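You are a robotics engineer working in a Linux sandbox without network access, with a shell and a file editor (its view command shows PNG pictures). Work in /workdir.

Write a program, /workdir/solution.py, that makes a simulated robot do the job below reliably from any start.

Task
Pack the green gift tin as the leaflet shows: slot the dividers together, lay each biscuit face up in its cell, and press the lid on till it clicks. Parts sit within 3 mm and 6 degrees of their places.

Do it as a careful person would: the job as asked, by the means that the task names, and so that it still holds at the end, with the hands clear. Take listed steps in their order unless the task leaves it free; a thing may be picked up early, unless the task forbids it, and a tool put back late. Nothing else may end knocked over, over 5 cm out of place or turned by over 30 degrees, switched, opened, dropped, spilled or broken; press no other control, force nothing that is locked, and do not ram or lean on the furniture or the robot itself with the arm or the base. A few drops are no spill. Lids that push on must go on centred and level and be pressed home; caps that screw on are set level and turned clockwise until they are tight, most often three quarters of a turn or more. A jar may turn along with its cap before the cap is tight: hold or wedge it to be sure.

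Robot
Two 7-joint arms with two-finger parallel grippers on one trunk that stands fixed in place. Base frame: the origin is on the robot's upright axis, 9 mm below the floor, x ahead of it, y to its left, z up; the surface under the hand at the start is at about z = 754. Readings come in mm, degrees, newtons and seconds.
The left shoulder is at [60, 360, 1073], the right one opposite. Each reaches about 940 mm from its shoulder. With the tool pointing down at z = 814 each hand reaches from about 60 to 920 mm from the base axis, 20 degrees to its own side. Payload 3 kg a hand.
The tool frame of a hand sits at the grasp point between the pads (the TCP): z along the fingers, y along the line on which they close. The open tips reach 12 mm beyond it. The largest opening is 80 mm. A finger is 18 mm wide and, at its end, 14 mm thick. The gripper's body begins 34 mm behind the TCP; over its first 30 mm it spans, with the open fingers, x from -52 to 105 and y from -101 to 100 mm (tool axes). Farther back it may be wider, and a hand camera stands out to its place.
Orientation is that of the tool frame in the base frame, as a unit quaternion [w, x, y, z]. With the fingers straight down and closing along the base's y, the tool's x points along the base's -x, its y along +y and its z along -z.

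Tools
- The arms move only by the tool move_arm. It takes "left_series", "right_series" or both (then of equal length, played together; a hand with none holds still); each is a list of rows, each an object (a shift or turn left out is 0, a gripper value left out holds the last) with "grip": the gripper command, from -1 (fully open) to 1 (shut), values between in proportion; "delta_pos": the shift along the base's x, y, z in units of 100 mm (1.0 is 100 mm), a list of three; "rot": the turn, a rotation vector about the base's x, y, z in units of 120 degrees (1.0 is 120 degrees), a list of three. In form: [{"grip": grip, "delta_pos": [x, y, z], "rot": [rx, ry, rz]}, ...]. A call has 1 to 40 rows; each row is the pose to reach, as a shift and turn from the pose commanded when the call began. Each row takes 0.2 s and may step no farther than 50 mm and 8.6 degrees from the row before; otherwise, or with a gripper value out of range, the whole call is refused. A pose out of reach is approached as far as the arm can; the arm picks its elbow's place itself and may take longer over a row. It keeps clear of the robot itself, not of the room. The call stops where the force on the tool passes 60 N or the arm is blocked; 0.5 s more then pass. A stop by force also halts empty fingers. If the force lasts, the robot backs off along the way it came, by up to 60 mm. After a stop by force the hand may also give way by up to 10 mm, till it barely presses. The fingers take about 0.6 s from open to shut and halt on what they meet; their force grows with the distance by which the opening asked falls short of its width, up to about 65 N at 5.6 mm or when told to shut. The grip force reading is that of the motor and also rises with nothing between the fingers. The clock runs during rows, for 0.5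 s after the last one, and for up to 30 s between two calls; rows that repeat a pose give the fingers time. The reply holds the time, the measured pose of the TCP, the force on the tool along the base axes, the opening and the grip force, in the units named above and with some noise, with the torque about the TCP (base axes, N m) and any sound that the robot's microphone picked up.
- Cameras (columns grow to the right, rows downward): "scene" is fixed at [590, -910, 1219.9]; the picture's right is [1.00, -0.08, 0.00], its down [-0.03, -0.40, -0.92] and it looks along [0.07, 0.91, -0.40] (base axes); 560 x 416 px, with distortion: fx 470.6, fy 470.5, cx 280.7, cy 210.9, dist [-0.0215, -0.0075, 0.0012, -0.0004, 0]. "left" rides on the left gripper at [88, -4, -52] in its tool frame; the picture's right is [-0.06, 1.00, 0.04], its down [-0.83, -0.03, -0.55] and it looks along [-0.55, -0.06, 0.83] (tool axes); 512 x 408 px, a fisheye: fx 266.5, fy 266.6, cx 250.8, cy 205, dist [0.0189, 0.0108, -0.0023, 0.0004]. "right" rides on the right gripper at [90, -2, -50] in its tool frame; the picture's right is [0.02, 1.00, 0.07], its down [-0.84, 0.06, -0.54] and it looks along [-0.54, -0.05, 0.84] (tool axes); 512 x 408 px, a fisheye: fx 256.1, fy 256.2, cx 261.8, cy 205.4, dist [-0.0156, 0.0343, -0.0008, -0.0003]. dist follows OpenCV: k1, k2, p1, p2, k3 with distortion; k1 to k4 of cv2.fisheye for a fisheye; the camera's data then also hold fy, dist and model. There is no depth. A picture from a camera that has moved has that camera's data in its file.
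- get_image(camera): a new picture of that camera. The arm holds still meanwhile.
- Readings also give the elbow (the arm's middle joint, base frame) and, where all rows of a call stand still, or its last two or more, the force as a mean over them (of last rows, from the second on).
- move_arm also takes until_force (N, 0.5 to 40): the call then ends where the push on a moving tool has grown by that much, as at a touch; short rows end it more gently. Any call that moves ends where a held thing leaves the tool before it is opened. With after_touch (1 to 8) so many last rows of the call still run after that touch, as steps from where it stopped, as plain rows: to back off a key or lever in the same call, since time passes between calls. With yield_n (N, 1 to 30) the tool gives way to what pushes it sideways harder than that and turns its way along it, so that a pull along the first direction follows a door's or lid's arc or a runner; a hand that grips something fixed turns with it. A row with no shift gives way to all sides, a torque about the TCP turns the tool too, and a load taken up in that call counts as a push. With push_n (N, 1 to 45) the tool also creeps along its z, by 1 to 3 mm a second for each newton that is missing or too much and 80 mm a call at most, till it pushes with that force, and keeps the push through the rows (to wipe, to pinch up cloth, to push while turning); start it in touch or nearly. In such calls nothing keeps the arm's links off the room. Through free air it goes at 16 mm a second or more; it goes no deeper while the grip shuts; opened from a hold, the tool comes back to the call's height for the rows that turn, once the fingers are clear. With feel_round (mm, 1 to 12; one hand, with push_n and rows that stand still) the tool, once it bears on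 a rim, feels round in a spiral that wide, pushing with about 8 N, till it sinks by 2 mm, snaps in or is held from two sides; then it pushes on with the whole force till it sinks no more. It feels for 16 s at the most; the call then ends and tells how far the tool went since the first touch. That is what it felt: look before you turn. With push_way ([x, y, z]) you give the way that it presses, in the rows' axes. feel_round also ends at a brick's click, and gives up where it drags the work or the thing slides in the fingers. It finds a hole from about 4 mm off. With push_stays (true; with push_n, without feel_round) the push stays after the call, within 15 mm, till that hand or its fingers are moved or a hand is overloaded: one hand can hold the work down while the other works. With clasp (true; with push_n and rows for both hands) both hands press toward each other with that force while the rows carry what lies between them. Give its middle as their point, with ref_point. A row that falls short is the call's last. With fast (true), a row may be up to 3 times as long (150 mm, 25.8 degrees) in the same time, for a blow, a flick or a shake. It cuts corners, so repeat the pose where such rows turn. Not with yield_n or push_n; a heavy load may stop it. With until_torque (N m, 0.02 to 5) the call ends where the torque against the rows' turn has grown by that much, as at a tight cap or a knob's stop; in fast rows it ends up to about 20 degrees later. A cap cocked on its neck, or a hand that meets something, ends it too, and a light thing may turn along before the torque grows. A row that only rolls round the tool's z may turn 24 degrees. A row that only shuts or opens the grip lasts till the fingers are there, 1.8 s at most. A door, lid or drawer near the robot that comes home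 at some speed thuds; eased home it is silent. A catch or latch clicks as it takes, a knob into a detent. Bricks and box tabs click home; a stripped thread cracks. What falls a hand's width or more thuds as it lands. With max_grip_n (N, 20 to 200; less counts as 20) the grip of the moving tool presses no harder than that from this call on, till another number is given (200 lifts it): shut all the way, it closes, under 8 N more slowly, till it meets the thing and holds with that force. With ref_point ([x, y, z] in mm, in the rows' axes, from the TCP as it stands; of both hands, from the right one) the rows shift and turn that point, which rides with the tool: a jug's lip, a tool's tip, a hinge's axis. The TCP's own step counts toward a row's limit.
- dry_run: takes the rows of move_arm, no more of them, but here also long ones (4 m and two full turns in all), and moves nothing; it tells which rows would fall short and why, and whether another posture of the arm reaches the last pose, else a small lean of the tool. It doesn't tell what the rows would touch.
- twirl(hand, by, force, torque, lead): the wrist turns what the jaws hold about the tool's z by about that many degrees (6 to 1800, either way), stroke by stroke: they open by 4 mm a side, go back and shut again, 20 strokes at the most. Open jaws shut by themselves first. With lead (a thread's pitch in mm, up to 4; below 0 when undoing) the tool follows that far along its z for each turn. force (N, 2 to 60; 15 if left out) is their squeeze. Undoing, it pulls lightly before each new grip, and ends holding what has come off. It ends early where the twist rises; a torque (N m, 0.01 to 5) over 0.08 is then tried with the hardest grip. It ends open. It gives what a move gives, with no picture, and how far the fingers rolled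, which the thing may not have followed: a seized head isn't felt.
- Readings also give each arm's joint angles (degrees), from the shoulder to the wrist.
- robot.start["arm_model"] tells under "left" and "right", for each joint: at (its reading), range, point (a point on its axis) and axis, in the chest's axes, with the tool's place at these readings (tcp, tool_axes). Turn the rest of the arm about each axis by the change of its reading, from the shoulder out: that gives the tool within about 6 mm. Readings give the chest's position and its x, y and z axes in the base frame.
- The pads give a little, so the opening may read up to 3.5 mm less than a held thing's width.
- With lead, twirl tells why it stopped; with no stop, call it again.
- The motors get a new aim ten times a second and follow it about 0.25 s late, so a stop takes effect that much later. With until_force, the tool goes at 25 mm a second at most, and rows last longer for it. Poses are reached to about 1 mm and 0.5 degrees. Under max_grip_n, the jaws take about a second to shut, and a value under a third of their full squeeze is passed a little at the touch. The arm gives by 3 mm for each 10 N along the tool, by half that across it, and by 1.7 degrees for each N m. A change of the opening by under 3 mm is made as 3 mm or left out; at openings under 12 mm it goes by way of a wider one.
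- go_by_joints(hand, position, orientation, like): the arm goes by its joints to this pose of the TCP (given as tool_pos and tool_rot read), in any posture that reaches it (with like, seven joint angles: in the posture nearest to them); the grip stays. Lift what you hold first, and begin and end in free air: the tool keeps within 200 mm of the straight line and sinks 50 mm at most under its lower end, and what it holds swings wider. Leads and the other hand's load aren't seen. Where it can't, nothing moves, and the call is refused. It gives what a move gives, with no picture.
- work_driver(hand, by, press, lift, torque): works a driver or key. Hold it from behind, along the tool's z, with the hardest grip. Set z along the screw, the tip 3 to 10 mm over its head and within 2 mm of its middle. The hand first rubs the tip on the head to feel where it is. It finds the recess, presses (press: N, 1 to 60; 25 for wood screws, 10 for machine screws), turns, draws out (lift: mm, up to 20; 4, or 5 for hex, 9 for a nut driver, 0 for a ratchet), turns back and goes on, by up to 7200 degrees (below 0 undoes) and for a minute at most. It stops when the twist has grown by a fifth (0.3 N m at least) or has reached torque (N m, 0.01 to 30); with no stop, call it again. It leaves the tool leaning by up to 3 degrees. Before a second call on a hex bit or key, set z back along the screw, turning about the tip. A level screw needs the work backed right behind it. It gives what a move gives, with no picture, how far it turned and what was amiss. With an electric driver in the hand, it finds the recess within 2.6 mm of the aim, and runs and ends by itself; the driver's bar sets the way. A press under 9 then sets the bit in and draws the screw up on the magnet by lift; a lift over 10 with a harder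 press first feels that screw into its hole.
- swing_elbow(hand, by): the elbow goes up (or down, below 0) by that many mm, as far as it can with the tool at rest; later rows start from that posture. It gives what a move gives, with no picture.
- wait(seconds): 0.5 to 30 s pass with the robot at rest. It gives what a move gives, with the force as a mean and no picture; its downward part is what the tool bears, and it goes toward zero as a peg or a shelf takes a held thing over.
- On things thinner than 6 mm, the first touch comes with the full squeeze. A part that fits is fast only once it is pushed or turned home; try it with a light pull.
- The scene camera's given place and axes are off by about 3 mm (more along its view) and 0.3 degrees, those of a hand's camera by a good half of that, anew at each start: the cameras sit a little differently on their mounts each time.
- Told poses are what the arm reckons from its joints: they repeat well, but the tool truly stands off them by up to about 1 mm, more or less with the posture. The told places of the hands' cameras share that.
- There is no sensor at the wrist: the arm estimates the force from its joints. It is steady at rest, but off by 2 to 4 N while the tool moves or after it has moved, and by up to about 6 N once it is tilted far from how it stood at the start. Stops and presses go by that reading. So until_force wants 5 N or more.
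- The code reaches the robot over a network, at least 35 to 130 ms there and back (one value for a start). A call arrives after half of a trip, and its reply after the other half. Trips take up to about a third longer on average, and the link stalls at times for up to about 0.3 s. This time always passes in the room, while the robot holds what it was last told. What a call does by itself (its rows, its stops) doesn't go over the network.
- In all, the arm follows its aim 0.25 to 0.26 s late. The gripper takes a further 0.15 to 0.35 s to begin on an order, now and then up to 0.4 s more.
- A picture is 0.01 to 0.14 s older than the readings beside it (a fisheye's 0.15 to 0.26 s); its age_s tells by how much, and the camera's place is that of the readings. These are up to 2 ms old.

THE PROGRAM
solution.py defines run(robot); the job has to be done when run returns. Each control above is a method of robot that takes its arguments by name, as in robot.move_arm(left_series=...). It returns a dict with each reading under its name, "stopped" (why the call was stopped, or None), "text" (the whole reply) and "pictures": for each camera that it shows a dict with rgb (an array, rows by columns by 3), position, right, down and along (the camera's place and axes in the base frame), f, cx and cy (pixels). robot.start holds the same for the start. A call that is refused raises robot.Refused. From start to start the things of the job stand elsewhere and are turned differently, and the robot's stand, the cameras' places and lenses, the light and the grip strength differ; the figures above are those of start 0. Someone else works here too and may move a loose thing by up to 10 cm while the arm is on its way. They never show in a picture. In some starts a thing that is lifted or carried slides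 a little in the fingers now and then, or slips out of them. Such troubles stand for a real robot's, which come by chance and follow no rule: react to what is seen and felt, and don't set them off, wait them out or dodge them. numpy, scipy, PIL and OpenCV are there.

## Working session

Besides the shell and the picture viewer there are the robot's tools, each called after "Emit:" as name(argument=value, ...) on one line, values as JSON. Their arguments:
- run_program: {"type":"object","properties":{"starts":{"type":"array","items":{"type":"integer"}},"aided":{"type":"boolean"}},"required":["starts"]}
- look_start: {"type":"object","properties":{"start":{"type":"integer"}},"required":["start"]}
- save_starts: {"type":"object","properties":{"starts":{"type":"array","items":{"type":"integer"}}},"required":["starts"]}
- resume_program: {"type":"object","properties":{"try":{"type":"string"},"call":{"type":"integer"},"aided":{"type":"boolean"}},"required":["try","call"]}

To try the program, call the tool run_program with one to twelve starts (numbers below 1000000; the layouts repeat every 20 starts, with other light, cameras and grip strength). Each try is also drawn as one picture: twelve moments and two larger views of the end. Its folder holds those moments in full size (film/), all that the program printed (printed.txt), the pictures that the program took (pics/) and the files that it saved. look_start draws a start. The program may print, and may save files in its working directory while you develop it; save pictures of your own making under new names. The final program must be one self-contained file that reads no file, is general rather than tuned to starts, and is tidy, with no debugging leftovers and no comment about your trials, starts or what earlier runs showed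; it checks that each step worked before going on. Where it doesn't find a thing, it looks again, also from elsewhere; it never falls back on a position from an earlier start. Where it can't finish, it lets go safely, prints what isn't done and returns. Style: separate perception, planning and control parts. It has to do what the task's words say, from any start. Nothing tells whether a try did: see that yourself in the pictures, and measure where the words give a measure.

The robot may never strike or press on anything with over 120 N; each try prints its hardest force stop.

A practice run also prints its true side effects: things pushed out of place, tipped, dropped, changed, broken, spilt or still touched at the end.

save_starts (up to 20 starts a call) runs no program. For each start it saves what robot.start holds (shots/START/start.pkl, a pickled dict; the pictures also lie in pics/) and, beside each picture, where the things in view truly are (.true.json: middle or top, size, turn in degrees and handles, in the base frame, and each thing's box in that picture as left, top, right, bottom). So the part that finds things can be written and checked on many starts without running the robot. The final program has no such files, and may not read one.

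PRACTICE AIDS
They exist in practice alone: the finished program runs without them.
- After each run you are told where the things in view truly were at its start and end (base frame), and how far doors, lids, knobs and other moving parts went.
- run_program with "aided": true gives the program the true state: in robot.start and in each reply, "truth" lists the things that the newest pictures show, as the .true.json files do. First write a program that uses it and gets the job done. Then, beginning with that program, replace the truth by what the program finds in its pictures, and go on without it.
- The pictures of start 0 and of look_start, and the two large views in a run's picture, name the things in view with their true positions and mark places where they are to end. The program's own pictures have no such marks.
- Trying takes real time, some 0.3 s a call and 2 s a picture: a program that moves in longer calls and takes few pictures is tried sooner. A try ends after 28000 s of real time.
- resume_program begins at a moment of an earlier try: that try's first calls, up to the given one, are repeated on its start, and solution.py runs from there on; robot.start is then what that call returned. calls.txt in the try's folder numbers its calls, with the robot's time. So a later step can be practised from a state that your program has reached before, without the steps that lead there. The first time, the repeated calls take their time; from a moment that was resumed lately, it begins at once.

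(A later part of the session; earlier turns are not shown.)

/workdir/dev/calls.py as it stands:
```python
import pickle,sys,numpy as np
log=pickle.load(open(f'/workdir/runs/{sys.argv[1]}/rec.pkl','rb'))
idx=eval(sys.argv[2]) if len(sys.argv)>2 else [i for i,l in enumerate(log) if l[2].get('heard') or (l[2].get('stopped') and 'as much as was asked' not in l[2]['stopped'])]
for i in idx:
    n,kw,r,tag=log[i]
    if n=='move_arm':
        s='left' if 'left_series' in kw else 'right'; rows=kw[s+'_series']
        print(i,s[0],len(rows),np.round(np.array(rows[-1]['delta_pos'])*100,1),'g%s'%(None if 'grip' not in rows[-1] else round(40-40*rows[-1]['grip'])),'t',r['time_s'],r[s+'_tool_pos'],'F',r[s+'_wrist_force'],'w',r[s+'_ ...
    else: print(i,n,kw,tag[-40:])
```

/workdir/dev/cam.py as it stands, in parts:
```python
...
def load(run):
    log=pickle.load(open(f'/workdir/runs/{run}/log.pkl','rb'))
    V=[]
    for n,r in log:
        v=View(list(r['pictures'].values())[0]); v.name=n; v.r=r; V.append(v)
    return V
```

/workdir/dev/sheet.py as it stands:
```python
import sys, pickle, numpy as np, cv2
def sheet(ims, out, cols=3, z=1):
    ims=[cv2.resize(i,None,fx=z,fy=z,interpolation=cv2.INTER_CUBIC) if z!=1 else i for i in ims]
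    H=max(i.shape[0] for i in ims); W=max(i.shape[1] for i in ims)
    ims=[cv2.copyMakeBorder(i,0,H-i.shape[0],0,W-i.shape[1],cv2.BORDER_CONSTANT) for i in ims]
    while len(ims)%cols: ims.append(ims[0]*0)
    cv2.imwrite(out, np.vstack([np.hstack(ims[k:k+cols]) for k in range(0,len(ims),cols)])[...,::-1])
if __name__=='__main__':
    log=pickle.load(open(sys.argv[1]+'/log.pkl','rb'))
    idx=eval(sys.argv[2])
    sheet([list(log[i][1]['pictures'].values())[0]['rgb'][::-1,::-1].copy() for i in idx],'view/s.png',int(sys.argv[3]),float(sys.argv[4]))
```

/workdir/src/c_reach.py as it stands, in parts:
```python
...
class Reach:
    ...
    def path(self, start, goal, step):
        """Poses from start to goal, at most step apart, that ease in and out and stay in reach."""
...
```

```bash
cd /workdir && for r in 102 103 104 107 109; do echo "== $r"; grep -v -E "settled|carried|card grip" runs/012_start$r/notes.txt | sed -E 's/array//g; s/ +/ /g' | cut -c1-200 | sed -E 's/(pressed \[[^]]*\]).*( [^ ]+ [^ ]+ [^ ]+ [^ ]+)$/\1 ..\2/'; echo; done; python dev/calls.py 012_start105 "range(42,len(log))"
```

```text
== 102
[29] card over (([ 0.2, -0.5, 13.1]), -180, 0)
[46] pressed [-0.39 0.49 0.4 ] .. 1.2:4 0.4:9 0.4:17 []
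[49] card done [ 0.81 0.89 -12.6 ] 0 tin [-1. 0. 0.]
[63] card over (([ 0.4, 0.2, 12.7]), -180, 0)
[80] pressed [-0.71 1.11 0.1 ] .. 2.4:8 0.1:9 0.1:15 []
[83] card done [ -0.81 -0.89 -12.6 ] 0 tin [-1. 2. 0.]
[94] card over (([ 0.3, 0. , 13.1]), -180, 180)
[110] pressed [ 0.19 -0.11 0.5 ] .. 4.3:8 1.0:8 0.5:15 []
[113] card done [ -0.11 0.19 -12.6 ] 179 tin [0. 0. 0.]
[125] card over (([ 1.3, 0.3, 13.2]), 180, 180)
[146] pressed [0.01 0.11 0.3 ] .. 0.6:3 0.4:8 0.3:16 []
[149] card done [ 0.11 0.81 -12.6 ] 180 tin [0. 0. 0.]
[165] choc (1, 1) left 0 318 w (45.0, 4.7) (([-0.4, -0.3, 14.3]), 146, 0) (([ 0.5, -0.3, 14.4]), 146, 0) e [-0.4 -0.36 0.1 ] res [-0.4 -0.16] 0 0 []
[179] choc (1, -1) right 0 12 w (45.5, 5.0) (([ 0.1, -0.6, 13. ]), 132, 0) (([ 0.1, -0.1, 13.6]), 133, 1) e [ 0.04 0.4 -0.2 ] res [-0.16 0.4 ] 0 0 []
[192] choc (-1, 1) left 0 312 w (45.6, 6.3) (([-0.1, -0.7, 13.6]), -22, 0) (([-0.6, -0.2, 14.8]), -20, 0) e [ 0.16 -0.3 -0.2 ] res [ 0.16 -2.4 ] -3 0 []
[205] choc (-1, -1) right 0 18 w (45.6, 4.2) (([ 0.6, -0.4, 14.2]), 138, 0) (([ 1.4, -1.1, 14.3]), 138, 0) e [ 0.1 -0.14 -0.4 ] res [-0.6 -0.84] 1 0 []
[219] apri (1, 0) right 0 12 w (45.6, 4.7) (([ 0.5, -0.3, 14.2]), 71, 0) (([ 0.4, -0.3, 15.2]), 70, 0) e [-0.18 0.12 0.6 ] res [ 0.22 -0.38] 1 0 []
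[233] apri (0, 1) left 0 306 w (45.2, 3.5) (([ 0.2, -0.4, 12.8]), -171, 0) (([-0.5, -0.6, 12.6]), -171, 0) e [-0.12 0.12 -0.4 ] res [ 0.38 -0.78] 1 0 []
[246] apri (0, -1) right 0 18 w (45.6, 5.0) (([ 0.3, -0.8, 12.3]), -70, 0) (([ 0.2, -0.7, 13.5]), -70, 0) e [-0.08 -0.02 -0.8 ] res [-0.38 -0.22] 0 0 []
[253] SHORT right [ 111.38 -467.62 16.7 ] [25.1, 32.6, -16.0, 112.7, 14.1, 36.6, -13.5] stopped in row 4 (right hand): the held thing left the tool; the commanded pose is now the measured one
[253] LOST [ 665.6 -261. 828.7] [] stopped in row 4 (right hand): the held thing left the tool; the commanded pose is now the measured one
[255] {'name': 'apricot sandwich biscuit', 'centre': [671.0, -285.0, 755.0], 'size': [46.0, 46.0, 15.0], 'yaw': -71.0, 'tilt': 0, 'foot_top_z': [747.0, 762.0]}
[270] apri (-1, 0) right 0 12 w (45.3, 5.8) (([-0.5, 0.2, 12.6]), -83, 0) (([-0.3, -0.6, 13.1]), -83, 1) e [-0.12 -0.42 0. ] res [0.78 0.38] 0 0 []
[285] rasp (0, 0) right 0 12 w (45.4, 4.6) (([-0.6, -0.2, 13.2]), -84, 0) (([-0.6, -0.5, 13.9]), -84, 0) e [ 0.1 -0.2 -0.1] res [1. 0.] 1 0 []
[294] lid grip 0 22.8 (([ 0.3, -1.3, 16.1]), -113, 5)
[296] lid over 22.8 (([ 0. , -0.8, 16. ]), -112, 5)
[310] lid pressed [-1.5 -1.3 -6.3] .. 2.3:20 2.2:26 0.5:28 -6.3:24snap
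[314] [([604.0, 168.0, 763.0], -36.0, 0, [743.0, 783.0]), ([604.0, 168.0, 791.0], -127.0, 0, [773.0, 809.0])]

== 103
[32] card over (([-0. , 0.4, 12.3]), -180, 0)
[51] pressed [ 0.23 -0.61 0.52] .. 0.6:8 0.6:13 0.5:22 []
[54] card done [ 0.13 0.59 -11.78] 0 tin [ 0. -1. 0.]
[65] card over (([-0.6, 0. , 13.3]), -180, 1)
[83] pressed [0.07 0.21 0.92] .. 1.0:11 1.0:15 0.9:18 []
[86] card done [ 0.14 -1.08 -11.78] 0 tin [0. 1. 0.]
[99] card over (([-0.2, 0.1, 13.2]), 180, 180)
[120] pressed [-0.02 -0.16 0.72] .. 0.7:6 0.7:9 0.7:18 []
[123] card done [ 0.08 0.14 -11.78] 180 tin [0. 0. 0.]
[133] card over (([-0.3, 0.4, 13.2]), -180, 179)
[154] pressed [0.32 0.26 0.92] .. 0.9:4 0.9:10 0.9:17 []
[157] card done [ -0.08 -0.14 -11.78] 180 tin [0. 0. 0.]
[171] choc (1, 1) right 0 12 w (45.1, 12.3) (([ 0.2, -0. , 14. ]), -38, 0) (([ 0.2, -1.1, 14.2]), -38, 1) e [ 0.12 -0.15 -0.11] res [ 1.12 -1.45] 0 0 []
[183] choc (1, -1) right 0 6 w (45.3, 10.2) (([-0.2, -0.3, 13.4]), 111, 0) (([-0.3, -0.6, 14.4]), 112, 1) e [ 0.15 -0.42 -0.41] res [-0.45 1.88] 1 0 []
[197] choc (-1, 1) right 0 6 w (45.1, 8.2) (([-0.2, -0.2, 14.2]), 98, 0) (([-0.5, -1.4, 14.5]), 99, 0) e [-0.25 0.32 -0.41] res [0.45 0.12] 1 0 []
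[211] choc (-1, -1) right 0 354 w (45.3, 10.0) (([ 0.5, 0.3, 13.3]), 177, 0) (([ 0.6, -0.5, 13.7]), 177, 0) e [-0.42 0.05 0.49] res [-0.12 -0.55] 0 0 []
[223] apri (1, 0) right 0 12 w (45.3, 9.3) (([-0.6, 0.3, 14.3]), 162, 0) (([-1.2, -0.8, 14.1]), 162, 0) e [-0.36 -0.29 -0.41] res [ 0.84 -0.29] 0 0 []
[238] apri (0, 1) right 0 354 w (45.3, 8.7) (([ 0.3, 0.5, 14.2]), -173, 0) (([ 0.1, -0.9, 14.5]), -173, 1) e [-0.01 0.34 0.29] res [ 0.29 -0.16] 0 0 []
[250] apri (0, -1) right 0 354 w (45.1, 7.9) (([-0.3, -0. , 14.8]), 101, 0) (([-0.7, -0.9, 14.4]), 101, 1) e [ 0.01 -0.44 -0.11] res [ 1.71 -1.84] 1 0 []
[267] apri (-1, 0) right 0 12 w (45.5, 11.3) (([ 0.3, -0. , 14.1]), 88, 0) (([ 0.3, -0.9, 14. ]), 88, 1) e [ 0.16 -0.51 -0.51] res [ 0.16 -0.71] 0 0 []
[279] rasp (0, 0) right 0 300 w (45.5, 9.6) (([-0.1, -0.7, 13.6]), -93, 0) (([ 1.1, -0.7, 13. ]), -93, 0) e [ 0.2 0. -0.61] res [ 0. -1.] 0 0 []
[290] lid grip 0 22.5 (([-0.7, -0.6, 16. ]), -26, 5)
[292] lid over 22.5 (([-0.6, -0.8, 16.2]), -26, 5)
[308] lid pressed [-0.95 -1.59 2.39] .. 3.8:28 3.7:33 3.6:39 2.4:42snap
[312] [([663.0, -51.0, 772.0], 30.0, 0, [751.0, 792.0]), ([663.0, -51.0, 800.0], -60.0, 0, [782.0, 818.0])]

== 104
[31] card over (([ 0.3, -0.5, 13.6]), -180, 0)
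[48] pressed [-0.86 -0.15 0.76] .. 1.8:4 0.8:10 0.8:14 []
[51] card done [ 0.24 -0.25 -13.44] 0 tin [-2. 0. 0.]
[63] card over (([ 0.2, -0.7, 14.5]), -180, 0)
[83] pressed [-0.04 0.45 0.36] .. 0.9:6 0.4:11 0.4:16 []
[86] card done [ -0.24 0.25 -13.44] 0 tin [0. 0. 0.]
[98] card over (([-0.2, -0.1, 12.9]), 180, 180)
[116] pressed [-0.35 0.26 0.26] .. 3.3:8 0.7:10 0.3:16 []
[119] card done [ 0.75 -0.24 -13.44] 179 tin [-1. 1. 0.]
[131] card over (([-0.3, 0. , 13.1]), 180, 180)
[153] pressed [0.05 0.14 0.26] .. 0.3:8 0.3:14 0.3:20 []
[156] card done [ 0.25 0.24 -13.44] 180 tin [0. 0. 0.]
[172] choc (1, 1) left 10 324 w (47.3, 5.7) (([ 0.7, 0.2, 13.8]), 60, 0) (([ 0.7, -0.2, 13.7]), 60, 1) e [0.01 0.41 0.36] res [ 0.01 -0.01] 0 0 []
[185] choc (1, -1) right 10 18 w (47.3, 5.7) (([-0. , -0.3, 14.1]), -105, 0) (([ 0.7, 0.1, 14.4]), -104, 0) e [ 0.39 -0.11 -0.54] res [ 0.99 -0.01] 1 0 []
[185] no plan choc (-1, 1)
[198] choc (-1, -1) right 18 12 w (47.1, 7.7) (([ 0.8, -0.4, 14.6]), -78, 0) (([ 1.4, -0.5, 14.7]), -77, 0) e [ 0.06 -0.31 0.04] res [-0.01 -0.99] 0 0 []
[211] apri (1, 0) right -30 342 w (47.7, 6.7) (([-0.7, -0.4, 13.3]), -132, 0) (([-0.3, 0.6, 12.6]), -132, 0) e [ 0.29 -0.13 0.05] res [0.5 0.49] 0 0 []
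[227] apri (0, 1) left -30 162 w (47.3, 6.7) (([-0.6, 0.4, 15. ]), -75, 0) (([-0. , -0.1, 14.8]), -75, 1) e [-0.52 -0.06 -0.05] res [-0.49 -0.5 ] 0 0 []
[241] apri (0, -1) right 10 342 w (47.1, 7.1) (([-0.2, -0.1, 14.3]), -36, 0) (([ 0.7, -1. , 14.4]), -36, 0) e [-0.11 -0.35 0.06] res [ 0.49 -0.5 ] 0 0 []
[241] no plan apri (-1, 0)
[254] rasp (0, 0) left -10 174 w (47.3, 6.4) (([-1.1, 0.8, 13.8]), -58, 0) (([-0.8, -0.2, 13.4]), -57, 0) e [ 0.13 -0.08 -0.54] res [1. 0.] 1 0 []
[264] lid grip 10 23.9 (([ 2.1, 0.2, 15.8]), -49, 5)
[266] lid over 23.9 (([ 1.7, -0.4, 16.9]), -49, 5)
[282] lid pressed [-0.69 -0.61 2.82] .. 4.1:18 4.0:23 3.9:29 2.8:32snap
[286] [([754.0, 179.0, 762.0], 26.0, 0, [741.0, 783.0]), ([754.0, 179.0, 792.0], -64.0, 0, [773.0, 811.0])]

== 107
[19] SHORT right [-0.27 -9.27 1.38] [39.0, 4.8, 7.6, 132.8, -2.3, 28.0, 3.9] None
[30] card over (([-0.1, -0.8, 11.9]), -180, 0)
[50] pressed [-0.2 0.25 0.28] .. 1.2:0 0.4:3 0.3:13 []
[53] card done [ 0. -0.15 -11.32] 0 tin [ 0. -1. 0.]
[63] card over (([ 0.3, -0.2, 12.2]), -180, 0)
[82] pressed [0. 0.55 0.08] .. 0.4:1 0.1:10 0.1:16 []
[85] card done [ 0. 0.15 -11.32] 1 tin [-1. 0. 0.]
[96] card over (([-0.3, -0.1, 11.8]), 180, 180)
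[114] pressed [-0.35 0.4 -0.22] .. 0.1:2 -0.1:7 -0.2:18 []
[117] card done [ 0.85 0. -12.32] 180 tin [-1. 0. 0.]
[128] card over (([ 0.5, -0.2, 12.3]), -180, 180)
[148] pressed [0.55 0.4 0.68] .. 0.9:2 0.7:11 0.7:16 []
[151] card done [ 0.16 -0.54 -12.32] 180 tin [1. 1. 0.]
[166] choc (1, 1) left 0 318 w (43.1, 11.2) (([-0.6, -0.2, 13.1]), 53, 0) (([-0.1, -0.2, 14. ]), 52, 0) e [-0.1 -0.06 0.14] res [ 0.4 -0.76] 0 0 []
[179] choc (1, -1) right 0 36 w (43.1, 11.4) (([-0.1, 0.4, 12.8]), -150, 0) (([ 0.5, -0.2, 13.9]), -150, 0) e [ 0.14 0.2 -0.36] res [0.24 0.6 ] 1 0 []
[195] choc (-1, 1) left 0 312 w (43.1, 14.5) (([ 0.6, 0. , 13.3]), 6, 0) (([-0.5, -0.2, 13.2]), 6, 1) e [-0.14 -0.2 0.44] res [-0.24 -0.6 ] 0 0 []
[209] choc (-1, -1) right 0 18 w (43.1, 12.1) (([ 0.1, 0.2, 13.2]), -8, 0) (([ 0.9, -0.5, 13.5]), -8, 0) e [ 0.3 -0.14 0.34] res [-0.4 -0.24] 0 0 []
[222] apri (1, 0) right 0 36 w (43.1, 8.7) (([ 0.1, 0.3, 13.5]), -35, 0) (([ 0.1, -0.1, 13.1]), -35, 0) e [ 0.22 -0.08 0.34] res [ 0.32 -0.08] 0 0 []
[234] apri (0, 1) right 0 24 w (43.4, 12.2) (([ 0.3, 0.3, 13.3]), -95, 0) (([ 0.1, -0. , 13.2]), -95, 0) e [ 0.38 -0.38 -0.36] res [ 0.08 -0.68] 0 0 []
[251] apri (0, -1) left 0 330 w (43.4, 15.8) (([ 0.2, 0.2, 12.2]), -16, 0) (([-0.2, -0.3, 11.6]), -17, 1) e [-0.28 0.08 0.24] res [-0.08 -0.32] -1 0 []
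[264] apri (-1, 0) right 0 0 w (43.4, 16.1) (([ 0.6, 0.6, 12.6]), 18, 0) (([-0.1, -0.3, 12.5]), 18, 0) e [ 0.28 -0.12 0.14] res [-0.32 0.08] 0 0 []
[278] rasp (0, 0) right 0 0 w (43.4, 11.9) (([-0.1, -0.4, 12.8]), 149, 0) (([-0.5, -0.2, 12. ]), 149, 1) e [ 0.1 -0.3 0.34] res [-1. 0.] 0 0 []
[286] lid grip 0 21.3 (([-0.2, 0.1, 15.8]), 94, 0)
[288] lid over 21.3 (([-0.5, -0.3, 15.4]), 94, 0)
[303] lid pressed [-0.55 0.23 -6.96] .. 1.7:28 -0.3:31 -1.4:33 -7.0:33snap
[307] [([557.0, 168.0, 769.0], 1.0, 0, [750.0, 789.0]), ([557.0, 168.0, 797.0], 91.0, 0, [779.0, 814.0])]

== 109
[31] card over (([ 0.1, -0.6, 12.8]), 0, 0)
[49] pressed [ 0.71 -0.95 1.37] .. 1.3:10 1.4:17 1.4:21 []
[52] card done [ 0.71 0.85 -11.03] 0 tin [ 0. -1. 0.]
[66] card over (([ 0.4, -0.2, 13.6]), 180, 0)
[86] pressed [ 0.69 -0.65 1.57] .. 1.7:10 1.7:15 1.7:20 []
[89] card done [ 0.29 0.15 -11.03] 0 tin [0. 0. 0.]
[99] card over (([-0.5, -0.4, 11.7]), 180, 180)
[115] pressed [ 0.85 -0.41 0.47] .. 0.6:4 0.6:8 0.5:15 []
[118] card done [ -0.15 0.29 -11.03] 180 tin [1. 0. 0.]
[128] card over (([ 0.8, 0.1, 12.4]), 180, 180)
[146] pressed [ 1.05 -0.49 1.07] .. 1.2:10 1.1:15 1.1:20 []
[149] card done [ 0.15 -0.29 -11.03] 180 tin [1. 0. 0.]
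[164] choc (1, 1) left 10 318 w (41.3, 10.5) (([ 0.3, -0.1, 12.8]), -166, 0) (([ 0.2, -0.3, 13.9]), -166, 0) e [-0.24 0.02 0.01] res [-0.12 -0.26] 1 0 []
[177] choc (1, -1) right 0 12 w (41.3, 9.7) (([ 0.1, -0.2, 13. ]), -81, 0) (([ 0.5, -0.7, 14.3]), -81, 1) e [-0.16 -0.28 -0.41] res [-3.68 3.48] 0 0 []
[189] choc (-1, 1) right -25 12 w (41.7, 13.5) (([ 0.3, 0.1, 12.8]), 29, 0) (([-0.6, -0.4, 12.8]), 29, 1) e [0.14 0.24 0.21] res [-0.32 0.52] 0 0 []
[201] choc (-1, -1) right 0 6 w (41.7, 12.5) (([-0.4, 0.3, 12.3]), -74, 0) (([-0.8, 0.2, 12.2]), -75, 0) e [ 0.08 -0.12 -0.11] res [0.48 0.68] 0 0 []
[215] apri (1, 0) left 0 312 w (41.7, 13.8) (([ 0.8, 0.2, 12.5]), 73, 0) (([ 0.4, -0.7, 12.5]), 73, 0) e [-0.18 -0.1 -0.41] res [-0.58 -0.1 ] 0 0 []
[228] apri (0, 1) left 0 306 w (41.7, 13.7) (([ 0.3, 0.2, 13.1]), 90, 0) (([ 0.6, 0.1, 14.8]), 90, 0) e [-0.4 0.12 -0.11] res [-0.9 -1.58] 1 0 []
[242] apri (0, -1) right 0 18 w (41.7, 15.4) (([-1.1, -0.3, 12.6]), -22, 0) (([-0.9, -0. , 12. ]), -23, 0) e [0.4 0.38 0.39] res [0.9 0.58] 0 0 []
[255] apri (-1, 0) right 10 0 w (41.7, 11.5) (([-0.4, 0.7, 14.3]), -42, 0) (([-0.1, -0.1, 14.4]), -42, 1) e [0.15 0.13 0.21] res [-0.42 1.1 ] 0 0 []
[257] BISCUIT MOVED
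[274] rasp (0, 0) right 10 0 w (41.7, 12.5) (([-0.1, 0.7, 13.5]), -118, 0) (([ 0.5, -0. , 13.9]), -118, 0) e [ 0.17 -0.41 0.61] res [0. 0.] 0 0 []
[282] lid grip 0 19.9 (([-0.1, 0.1, 14.8]), 146, 0)
[284] lid over 19.9 (([ 0.1, -0.1, 15.6]), 146, 0)
[294] lid pressed [ 0.15 -0.39 0.49] .. 1.5:3 1.5:7 1.4:12 0.5:18snap
[298] [([722.0, 77.0, 773.0], 121.0, 0, [754.0, 792.0]), ([722.0, 77.0, 799.0], 121.0, 0, [782.0, 816.0])]

42 l 1 [ 0.3 -0.  -4.2] gNone t 81.3 [694.4, -64.5, 817.5] F [0.8, 0.6, 0.3] w 1.6 58.8   
43 l 4 [ 0.3 -0.1  0.5] gNone t 82.7 [695.5, -64.8, 818.7] F [0.5, 0.3, 0.1] w 1.6 59.0   
44 l 4 [-0.4  0.  -0.3] gNone t 84.1 [695.0, -64.9, 818.2] F [0.7, 0.2, -0.4] w 1.6 59.3   
45 l 1 [-0.5  0.4 -3.5] gNone t 84.9 [695.0, -64.9, 818.3] F [0.9, 0.3, -0.2] w 1.6 58.6   
46 l 1 [-0.8  0.5 -3.5] gNone t 85.7 [695.0, -64.9, 818.4] F [0.7, 0.0, -0.2] w 1.6 58.9   
47 l 1 [-0.8  0.5 -3.5] gNone t 86.4 [695.0, -64.9, 818.3] F [0.7, 0.1, -0.2] w 1.6 58.4   
48 l 1 [-0.7  0.5 -3.5] gNone t 87.2 [695.0, -64.9, 818.3] F [0.7, 0.3, -0.1] w 1.6 59.6   
49 l 1 [-0.7  0.5 -3.5] gNone t 88.0 [695.0, -64.9, 818.3] F [0.7, 0.2, -0.1] w 1.6 59.3   
50 l 1 [-0.7  0.5 -3.5] gNone t 88.7 [695.0, -64.9, 818.3] F [0.7, 0.1, -0.1] w 1.6 58.8   
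51 l 1 [-0.7  0.5 -3.5] gNone t 89.5 [695.0, -64.9, 818.3] F [0.6, 0.2, -0.2] w 1.6 59.6   
52 l 1 [-0.7  0.5 -3.5] gNone t 90.2 [695.0, -64.9, 818.3] F [0.7, 0.2, -0.2] w 1.6 58.8   
53 l 1 [-0.7  0.5 -3.5] gNone t 91.0 [695.0, -64.9, 818.3] F [0.8, 0.2, -0.2] w 1.6 58.9   
54 l 1 [-0.7  0.5 -3.5] gNone t 91.8 [695.0, -64.9, 818.3] F [0.7, 0.1, -0.2] w 1.6 59.2   
55 l 1 [-0.7  0.5 -3.5] gNone t 92.5 [695.0, -64.9, 818.3] F [0.7, 0.2, -0.2] w 1.6 58.9   
56 l 1 [-0.7  0.5 -3.5] gNone t 93.3 [695.0, -64.9, 818.3] F [0.7, 0.1, -0.1] w 1.6 59.1   
57 l 1 [-0.7  0.5 -3.5] gNone t 94.1 [695.0, -64.9, 818.3] F [0.7, 0.2, -0.3] w 1.6 58.5   
58 l 1 [-0.7  0.5 -3.5] gNone t 94.8 [695.0, -64.9, 818.3] F [0.8, 0.2, -0.2] w 1.6 59.0   
59 l 1 [-0.7  0.5 -3.5] gNone t 95.6 [695.0, -64.9, 818.3] F [0.6, 0.0, -0.2] w 1.6 59.3   
60 l 1 [-0.7  0.5 -3.5] gNone t 96.4 [695.0, -64.9, 818.3] F [0.7, 0.2, -0.1] w 1.6 59.1   
61 l 1 [-0.7  0.5 -3.5] gNone t 97.2 [695.0, -64.9, 818.3] F [0.9, 0.1, -0.1] w 1.6 58.8   
62 l 1 [-0.7  0.5 -3.5] gNone t 97.9 [695.0, -64.9, 818.3] F [0.6, 0.2, -0.2] w 1.6 58.6   
63 l 1 [-0.7  0.5 -3.5] gNone t 98.7 [695.0, -64.9, 818.3] F [0.6, 0.1, -0.1] w 1.6 58.7   
64 l 1 [-0.7  0.5 -3.5] gNone t 99.5 [695.0, -64.9, 818.3] F [0.7, 0.1, -0.1] w 1.6 59.2   
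65 l 1 [-0.7  0.5 -3.5] gNone t 100.2 [695.0, -64.9, 818.3] F [0.6, 0.1, -0.2] w 1.6 58.9   
66 l 1 [-0.7  0.5 -3.5] gNone t 101.0 [695.0, -64.9, 818.3] F [0.7, 0.1, 0.0] w 1.6 58.9   
67 l 1 [-0.7  0.5 -3.5] gNone t 101.8 [695.0, -64.9, 818.3] F [0.8, 0.1, 0.0] w 1.6 59.0   
68 l 1 [-0.7  0.5 -3.5] gNone t 102.5 [695.0, -64.9, 818.3] F [0.8, 0.2, 0.1] w 1.6 59.2   
69 l 1 [-0.7  0.5 -3.5] gNone t 103.3 [695.0, -64.9, 818.3] F [0.7, 0.2, 0.0] w 1.6 58.8   
70 l 1 [-0.7  0.5 -3.5] gNone t 104.1 [695.0, -64.9, 818.3] F [0.8, 0.1, -0.1] w 1.6 58.9   
71 l 1 [-0.7  0.5 -3.5] gNone t 104.8 [695.0, -64.9, 818.3] F [0.7, 0.1, -0.1] w 1.6 59.0   
72 l 1 [-0.7  0.5 -3.5] gNone t 105.6 [695.0, -64.9, 818.3] F [0.8, 0.1, -0.2] w 1.6 59.1   
73 l 1 [-0.7  0.5 -3.5] gNone t 106.3 [695.0, -64.9, 818.3] F [0.8, 0.1, 0.0] w 1.6 59.6   
74 l 1 [-0.7  0.5 -3.5] gNone t 107.1 [695.0, -64.9, 818.3] F [0.8, 0.1, -0.1] w 1.6 59.0   
75 l 1 [-0.7  0.5 -3.5] gNone t 107.9 [695.0, -64.9, 818.3] F [0.9, 0.1, -0.1] w 1.6 58.9   
76 l 1 [-0.7  0.5 -3.5] gNone t 108.7 [695.0, -64.9, 818.3] F [0.7, 0.1, -0.2] w 1.6 58.5   
77 l 1 [-0.7  0.5 -3.5] gNone t 109.4 [695.0, -64.9, 818.3] F [0.7, 0.2, -0.1] w 1.6 59.1   
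78 l 1 [-0.7  0.5 -3.5] gNone t 110.2 [695.0, -64.9, 818.3] F [0.8, 0.2, -0.1] w 1.6 58.5   
79 l 1 [-0.7  0.5 -3.5] gNone t 111.0 [695.0, -64.9, 818.3] F [0.9, 0.2, -0.2] w 1.6 58.7   
80 l 1 [-0.7  0.5 -3.5] gNone t 111.7 [695.0, -64.9, 818.3] F [0.9, 0.1, -0.1] w 1.6 59.2   
81 l 1 [-0.7  0.5 -3.5] gNone t 112.5 [695.0, -64.9, 818.3] F [0.7, 0.2, -0.2] w 1.6 59.3   
82 l 1 [-0.7  0.5 -3.5] gNone t 113.3 [695.0, -64.9, 818.3] F [0.9, 0.2, -0.1] w 1.6 58.7   
83 l 1 [-0.7  0.5 -3.5] gNone t 114.0 [695.0, -64.9, 818.3] F [0.9, 0.1, 0.0] w 1.6 58.6   
84 l 1 [-0.7  0.5 -3.5] gNone t 114.8 [695.0, -64.9, 818.3] F [0.8, 0.4, -0.1] w 1.6 58.7   
85 l 1 [-0.7  0.5 -3.5] gNone t 115.5 [695.0, -64.9, 818.3] F [0.7, 0.2, -0.1] w 1.6 59.1   
86 l 1 [-0.7  0.5 -3.5] gNone t 116.3 [695.0, -64.9, 818.3] F [0.9, 0.1, -0.1] w 1.6 59.2   
87 l 1 [-0.7  0.5 -3.5] gNone t 117.1 [695.0, -64.9, 818.3] F [0.9, 0.3, 0.1] w 1.6 59.0   
88 l 1 [-0.7  0.5 -3.5] gNone t 117.8 [695.0, -64.9, 818.3] F [0.8, 0.2, -0.2] w 1.6 59.2   
89 l 1 [-0.7  0.5 -3.5] gNone t 118.6 [695.0, -64.9, 818.3] F [1.0, 0.1, 0.1] w 1.6 59.2   
90 l 1 [-0.7  0.5 -3.5] gNone t 119.4 [695.0, -64.9, 818.3] F [0.9, 0.2, 0.1] w 1.6 59.1   
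91 l 1 [-0.7  0.5 -3.5] gNone t 120.2 [695.0, -64.9, 818.3] F [1.0, 0.1, 0.1] w 1.6 59.4   
92 l 1 [-0.7  0.5 -3.5] gNone t 120.9 [695.0, -64.9, 818.3] F [0.9, 0.2, 0.0] w 1.6 58.7   
93 l 1 [-0.7  0.5 -3.5] gNone t 121.7 [695.0, -64.9, 818.3] F [0.9, 0.3, -0.1] w 1.6 58.8   
94 l 1 [-0.7  0.5 -3.5] gNone t 122.5 [695.0, -64.9, 818.3] F [0.9, 0.1, 0.1] w 1.6 59.1   
95 l 1 [-0.7  0.5 -3.5] gNone t 123.2 [695.0, -64.9, 818.3] F [0.9, 0.3, -0.1] w 1.6 59.1   
96 l 1 [-0.7  0.5 -3.5] gNone t 124.0 [695.0, -64.9, 818.3] F [0.8, 0.2, -0.1] w 1.6 59.0   
97 l 1 [-0.7  0.5 -3.5] gNone t 124.8 [695.0, -64.9, 818.3] F [0.8, 0.1, 0.0] w 1.6 59.6   
98 l 1 [-0.7  0.5 -3.5] gNone t 125.5 [695.0, -64.9, 818.3] F [1.0, 0.1, 0.0] w 1.6 59.4   
99 l 1 [-0.7  0.5 -3.5] gNone t 126.3 [695.0, -64.9, 818.3] F [1.0, 0.2, -0.1] w 1.6 59.3   
100 l 1 [-0.7  0.5 -3.5] gNone t 127.0 [695.0, -64.9, 818.3] F [1.0, 0.2, 0.0] w 1.6 59.1   
101 l 1 [-0.7  0.5 -3.5] gNone t 127.8 [695.0, -64.9, 818.3] F [0.8, 0.2, 0.0] w 1.6 59.0   
102 l 1 [-0.7  0.5 -3.5] gNone t 128.6 [695.0, -64.9, 818.3] F [1.0, 0.1, 0.0] w 1.6 59.3   
103 l 1 [-0.7  0.5 -3.5] gNone t 129.4 [695.0, -64.9, 818.3] F [1.0, 0.2, -0.1] w 1.6 59.4   
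104 l 1 [-0.7  0.5 -3.5] gNone t 130.1 [695.0, -64.9, 818.3] F [1.0, 0.1, -0.1] w 1.6 59.4   
105 l 1 [-0.7  0.5 -3.5] gNone t 130.9 [695.0, -64.9, 818.3] F [0.9, 0.0, -0.1] w 1.6 58.9   
106 l 1 [-0.7  0.5 -3.5] gNone t 131.7 [695.0, -64.9, 818.3] F [0.8, 0.2, -0.1] w 1.6 59.1   
107 l 1 [-0.7  0.5 -3.5] gNone t 132.4 [695.0, -64.9, 818.3] F [0.8, 0.2, 0.0] w 1.6 59.0   
108 l 1 [-0.7  0.5 -3.5] gNone t 133.2 [695.0, -64.9, 818.3] F [1.0, 0.1, 0.1] w 1.6 58.8   
109 l 1 [-0.7  0.5 -3.5] gNone t 134.0 [695.0, -64.9, 818.3] F [1.0, 0.2, 0.0] w 1.6 58.8   
110 l 1 [-0.7  0.5 -3.5] gNone t 134.7 [695.0, -64.9, 818.3] F [0.8, 0.2, 0.0] w 1.6 59.3   
111 l 1 [-0.7  0.5 -3.5] gNone t 135.5 [695.0, -64.9, 818.3] F [1.0, 0.3, -0.1] w 1.6 58.7   
112 l 1 [-0.7  0.5 -3.5] gNone t 136.3 [695.0, -64.9, 818.3] F [0.9, 0.2, 0.0] w 1.6 59.0   
113 l 1 [-0.7  0.5 -3.5] gNone t 137.0 [695.0, -64.9, 818.3] F [1.0, 0.1, 0.0] w 1.6 59.1   
114 l 1 [-0.7  0.5 -3.5] gNone t 137.8 [695.0, -64.9, 818.3] F [0.9, 0.1, 0.0] w 1.6 59.1   
115 l 1 [-0.7  0.5 -3.5] gNone t 138.6 [695.0, -64.9, 818.3] F [0.9, 0.2, -0.2] w 1.6 59.2   
116 l 1 [-0.7  0.5 -3.5] gNone t 139.3 [695.0, -64.9, 818.3] F [0.9, 0.3, -0.2] w 1.6 59.1   
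117 l 1 [-0.7  0.5 -3.5] gNone t 140.1 [695.0, -64.9, 818.3] F [0.8, 0.0, 0.0] w 1.6 58.9   
118 l 1 [-0.7  0.5 -3.5] gNone t 140.9 [695.0, -64.9, 818.3] F [0.9, 0.2, -0.1] w 1.6 58.7   
119 l 1 [-0.7  0.5 -3.5] gNone t 141.6 [695.0, -64.9, 818.3] F [0.9, 0.2, 0.0] w 1.6 58.7   
120 l 1 [-0.7  0.5 -3.5] gNone t 142.4 [695.0, -64.9, 818.3] F [0.8, 0.3, -0.1] w 1.6 59.1   
121 l 1 [-0.7  0.5 -3.5] gNone t 143.2 [695.0, -64.9, 818.3] F [0.9, 0.3, 0.0] w 1.6 59.4   
122 l 1 [-0.7  0.5 -3.5] gNone t 143.9 [695.0, -64.9, 818.3] F [0.8, 0.2, 0.0] w 1.6 58.4   
123 l 1 [-0.7  0.5 -3.5] gNone t 144.7 [695.0, -64.9, 818.3] F [0.8, 0.1, -0.1] w 1.6 59.1   
124 l 1 [-0.7  0.5 -3.5] gNone t 145.5 [695.0, -64.9, 818.3] F [0.9, 0.2, 0.0] w 1.6 59.5   
```

```bash
cd /workdir && python -c "
import pickle
log=pickle.load(open('runs/012_start105/rec.pkl','rb'))
for i in (42,45):
    print(log[i][2]['text'][:1500]); print('--')
print(list(log[45][2].keys()))
log=pickle.load(open('runs/012_start110/rec.pkl','rb'))
print(log[19][2]['text'][:700])
"
```

```text
time_s: 81.3
left_tool_pos: [694.4, -64.5, 817.5]
left_tool_rot: [0.0, 0.063, 0.998, 0.0]
left_wrist_force: [0.8, 0.6, 0.3]
left_torque: [0.0, 0.11, -0.07]
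left_grip_width: 1.6
left_grasp_force: 58.8
left_joint angles: [-3.0, 90.7, 83.8, 61.9, -87.7, 84.2, 51.5]
left_elbow: [380.0, 294.8, 1060.1]
right_tool_pos: [578.3, -125.6, 968.1]
right_tool_rot: [0.122, -0.322, 0.938, 0.043]
right_wrist_force: [0.4, 0.3, 0.2]
right_torque: [-0.03, -0.07, 0.0]
right_grip_width: 80.0
right_grasp_force: 0.0
right_joint angles: [21.1, 6.1, 3.0, 132.1, 7.1, 27.7, -19.9]
right_elbow: [165.9, -314.0, 1379.1]
left joints allow a turn about the tool's z of: [260.0, -60.0]
chest position: [-0.0, 0.0, 1073.0]
chest axes: [[1.0, 0.0, 0.0001], [0.0, 1.0, 0.0], [-0.0001, 0.0, 1.0]]
--
time_s: 84.9
left_tool_pos: [695.0, -64.9, 818.3]
left_tool_rot: [0.0, 0.058, 0.998, 0.0]
left_wrist_force: [0.9, 0.3, -0.2]
left_torque: [0.01, 0.07, -0.02]
left_grip_width: 1.6
left_grasp_force: 58.6
left_joint angles: [-3.0, 92.1, 86.0, 61.5, -90.0, 85.4, 51.9]
left_elbow: [379.2, 293.9, 1056.3]
left hand out of reach, approached as far as the arm can: row 1 (row 1: the arm would meet the other arm; short by 4.0 mm and 0.0 degrees)
right_tool_pos: [578.3, -125.7, 968.1]
right_tool_rot: [0.122, -0.322, 0.938, 0.043]
right_wrist_force: [-0.1, 0.5, 0.6]
right_torque: [-0.06, -0.14, 0.04]
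right_grip_width: 80.0
right_grasp_force: 0.1
right_joint angles: [21.1, 6.1, 3.0, 132.1, 7.1, 27.7, -19.9]
right_elbow: [165.9, -314.0, 1379.1]
left joints allow a turn about the tool's z of: [0.0, -60.0]
chest position: [0.1, 0.0, 1073.0]
chest axes: [[1.0, 0.0, 0.0], [0.0, 1.0, 0.0], [0.0, 0.0, 1.0]]
--
['stopped', 'text', 'time_s', 'left_tool_pos', 'left_tool_rot', 'left_wrist_force', 'left_torque', 'left_grip_width', 'left_grasp_force', 'left_joint angles', 'left_elbow', 'left hand out of reach, approached as far as the arm can', 'right_tool_pos', 'right_tool_rot', 'right_wrist_force', 'right_torque', 'right_grip_width', 'right_grasp_force', 'right_joint angles', 'right_elbow', "left joints allow a turn about the tool's z of", 'chest position', 'chest axes', 'truth', 'pictures']
time_s: 40.4
left_tool_pos: [761.4, 91.2, 878.9]
left_tool_rot: [0.002, 0.676, 0.737, -0.001]
left_wrist_force: [0.3, 0.9, -0.4]
left_torque: [-0.17, 0.01, 0.06]
left_grip_width: 80.0
left_grasp_force: 0.2
left_joint angles: [8.4, 50.7, 18.3, 72.4, -16.3, 59.3, -56.4]
left_elbow: [347.0, 291.9, 1212.9]
right_tool_pos: [632.2, -17.8, 965.5]
right_tool_rot: [0.115, -0.332, 0.935, 0.043]
right_wrist_force: [-0.3, -1.3, 0.5]
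right_torque: [0.06, -0.03, 0.13]
right_grip_width: 80.0
right_grasp_force: 0.1
right_joint angles: [23.2, 21.1, 7.7, 110.8, -0.7, 34.4, -8.4]
right_elbow: [230.0, -275.2, 1338.0]
right hand out of reach, approached as far as the arm can: row 17 (row 17: the arm would meet t
```

```bash
cd /workdir && python dev/calls.py 012_start101 "range(256,264)"; python dev/calls.py 012_start102 "range(248,256)"; python dev/calls.py 012_start108 "range(61,66)";  python dev/calls.py 012_start110 "range(99,104)"; python -c "
import pickle,numpy as np
for r,i in (('101',261),('102',253)):
    log=pickle.load(open(f'runs/012_start{r}/rec.pkl','rb'))
    print(np.round(np.array([x['delta_pos'] for x in log[i][1]['right_series']])*100)[:9].tolist())
"
```

```text
256 get_image {'camera': 'right'} snap:b_hover
257 r 2 [ -0.2  -1.  -32.9] gNone t 341.6 [614.9, -240.9, 775.7] F [-1.0, -1.3, -0.7] w 52.5 0.0   
258 r 4 [  0.1   0.9 -11.7] gNone t 343.1 [615.2, -239.7, 764.0] F [-0.9, -1.0, -1.4] w 52.5 0.0   
259 r 3 [0. 0. 0.] g41 t 344.7 [615.4, -239.7, 764.1] F [-0.8, -0.9, -1.3] w 42.2 7.0   
260 get_image {'camera': 'right'} snap:b_grip
261 r 11 [ 22.6 222.7  42.6] gNone t 347.1 [631.9, -68.1, 825.4] F [-0.3, -0.1, -0.9] w 40.6 0.1  stopped in row 8 (right hand): the held thing left the tool; the commanded pose is now the measured one 
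262 r 3 [ 0.  0. 80.] g80 t 348.3 [632.0, -68.6, 904.7] F [0.3, 0.6, -0.4] w 79.5 0.0   
263 get_image {'camera': 'right'} snap:lost
248 get_image {'camera': 'right'} snap:b_hover
249 r 2 [ -0.8  -0.5 -33.4] gNone t 360.1 [670.5, -285.8, 779.8] F [1.0, 0.6, 0.3] w 54.7 0.2   
250 r 4 [  0.5   0.8 -11.8] gNone t 361.5 [671.0, -284.9, 768.0] F [0.1, 0.9, 1.3] w 54.7 0.0   
251 r 3 [0. 0. 0.] g43 t 363.1 [671.2, -285.0, 767.7] F [-0.3, 0.9, 1.6] w 45.5 4.4   
252 get_image {'camera': 'right'} snap:b_grip
253 r 20 [-117.   491.6   44.3] gNone t 364.4 [665.6, -261.0, 828.7] F [0.2, -1.1, 0.5] w 42.9 0.1  stopped in row 4 (right hand): the held thing left the tool; the commanded pose is now the measured one 
254 r 3 [ 0.  0. 80.] g80 t 365.6 [665.4, -260.5, 909.1] F [-0.3, 0.4, -1.3] w 79.9 0.0   
255 get_image {'camera': 'right'} snap:lost
61 l 3 [0. 0. 0.] g0 t 95.1 [494.2, 308.2, 774.9] F [-0.3, 0.9, 0.5] w 1.8 27.2   
62 get_image {'camera': 'left'} snap:card_grip
63 l 4 [ 0.8 -0.2 20.1] gNone t 96.6 [495.0, 308.1, 795.0] F [-0.4, 1.0, -1.1] w 1.6 26.8   
64 l 20 [ 171.  -276.3   20.7] gNone t 101.2 [666.4, 31.4, 816.2] F [-0.1, 0.7, 0.3] w 1.6 27.5   
65 get_image {'camera': 'left'} snap:card_over
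99 l 3 [0. 0. 0.] g0 t 137.8 [584.3, 367.1, 770.8] F [-0.2, 0.3, -1.1] w 1.9 30.8   
100 get_image {'camera': 'left'} snap:card_grip
101 l 4 [-0.3 -0.1 20.2] gNone t 139.3 [584.1, 367.3, 790.9] F [0.5, 1.0, -0.9] w 1.9 30.8   
102 l 14 [ 144.8 -258.1   23.1] gNone t 142.7 [729.1, 109.2, 814.2] F [-1.7, -0.1, -0.2] w 1.6 31.3   
103 get_image {'camera': 'left'} snap:card_over
[[0.0, 0.0, 30.0], [0.0, 0.0, 61.0], [2.0, 20.0, 61.0], [5.0, 45.0, 61.0], [8.0, 76.0, 61.0], [11.0, 111.0, 61.0], [15.0, 147.0, 61.0], [18.0, 178.0, 61.0], [21.0, 202.0, 61.0]]
[[0.0, 0.0, 30.0], [0.0, 0.0, 60.0], [-5.0, 20.0, 60.0], [-10.0, 42.0, 60.0], [-16.0, 66.0, 60.0], [-22.0, 92.0, 60.0], [-29.0, 122.0, 60.0], [-37.0, 155.0, 60.0], [-45.0, 190.0, 60.0]]
```

```bash
cd /workdir && python -c "
import pickle,numpy as np,sys
sys.path.insert(0,'dev')
from sheet import sheet
log=pickle.load(open('runs/012_start109/rec.pkl','rb'))
for i in range(166,178):
    print(i,log[i][0],log[i][2].get('right_tool_pos'),log[i][2].get('right_grip_width'),[(t['centre'],t['tilt']) for t in log[i][2]['truth'] if 'choc' in t['name']][:4])
def pic(l): return list(l[2]['pictures'].values())[0]['rgb'][::-1,::-1].copy()
ims=[]
for tag in ['survey','card_side','card_hover','card_over','card_obs','b_hover','b_over','b_done','lid_over']:
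    ls=[l for l in log if l[0]=='get_image' and l[3].endswith(':'+tag)]
    ims.append(pic(ls[min(1,len(ls)-1)]))
sheet(ims,'view/s.png',3,1)
"
```

```text
166 move_arm [735.6, -227.9, 824.2] 51.9 [([679.0, -233.0, 766.0], 0), ([801.0, 58.0, 766.0], 0), ([751.0, -316.0, 766.0], 0), ([735.0, -228.0, 766.0], 0)]
167 get_image None None [([679.0, -233.0, 766.0], 0), ([801.0, 58.0, 766.0], 0), ([751.0, -316.0, 766.0], 0), ([735.0, -228.0, 766.0], 0)]
168 move_arm [734.9, -227.8, 790.8] 51.9 [([679.0, -233.0, 766.0], 0), ([801.0, 58.0, 766.0], 0), ([751.0, -316.0, 766.0], 0), ([735.0, -228.0, 766.0], 0)]
169 move_arm [735.1, -227.7, 779.0] 51.9 [([679.0, -233.0, 766.0], 0), ([801.0, 58.0, 766.0], 0), ([751.0, -316.0, 766.0], 0), ([735.0, -228.0, 766.0], 0)]
170 move_arm [735.0, -227.8, 779.0] 41.3 [([679.0, -233.0, 766.0], 0), ([801.0, 58.0, 766.0], 0), ([751.0, -316.0, 766.0], 0), ([735.0, -228.0, 766.0], 0)]
171 get_image None None [([679.0, -233.0, 766.0], 0), ([801.0, 58.0, 766.0], 0), ([751.0, -316.0, 766.0], 0), ([735.0, -228.0, 766.0], 0)]
172 move_arm [698.1, -1.1, 820.3] 41.3 [([679.0, -233.0, 766.0], 0), ([801.0, 58.0, 766.0], 0), ([751.0, -316.0, 766.0], 0), ([698.0, -1.0, 807.0], 1)]
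173 get_image None None [([679.0, -233.0, 766.0], 0), ([801.0, 58.0, 766.0], 0), ([751.0, -316.0, 766.0], 0), ([698.0, -2.0, 806.0], 1)]
174 move_arm [698.1, -1.4, 803.7] 41.3 [([679.0, -233.0, 766.0], 0), ([801.0, 58.0, 766.0], 0), ([751.0, -316.0, 766.0], 0), ([698.0, -1.0, 790.0], 0)]
175 move_arm [698.1, -1.4, 803.8] 46.4 [([679.0, -233.0, 766.0], 0), ([802.0, 56.0, 766.0], 0), ([751.0, -316.0, 766.0], 0), ([698.0, -2.0, 766.0], 0)]
176 move_arm [698.5, -1.8, 849.0] 46.4 [([679.0, -233.0, 766.0], 0), ([802.0, 56.0, 766.0], 0), ([751.0, -316.0, 766.0], 0), ([698.0, -2.0, 766.0], 0)]
177 get_image None None [([679.0, -233.0, 766.0], 0), ([802.0, 56.0, 766.0], 0), ([751.0, -316.0, 766.0], 0), ([698.0, -2.0, 766.0], 0)]
```

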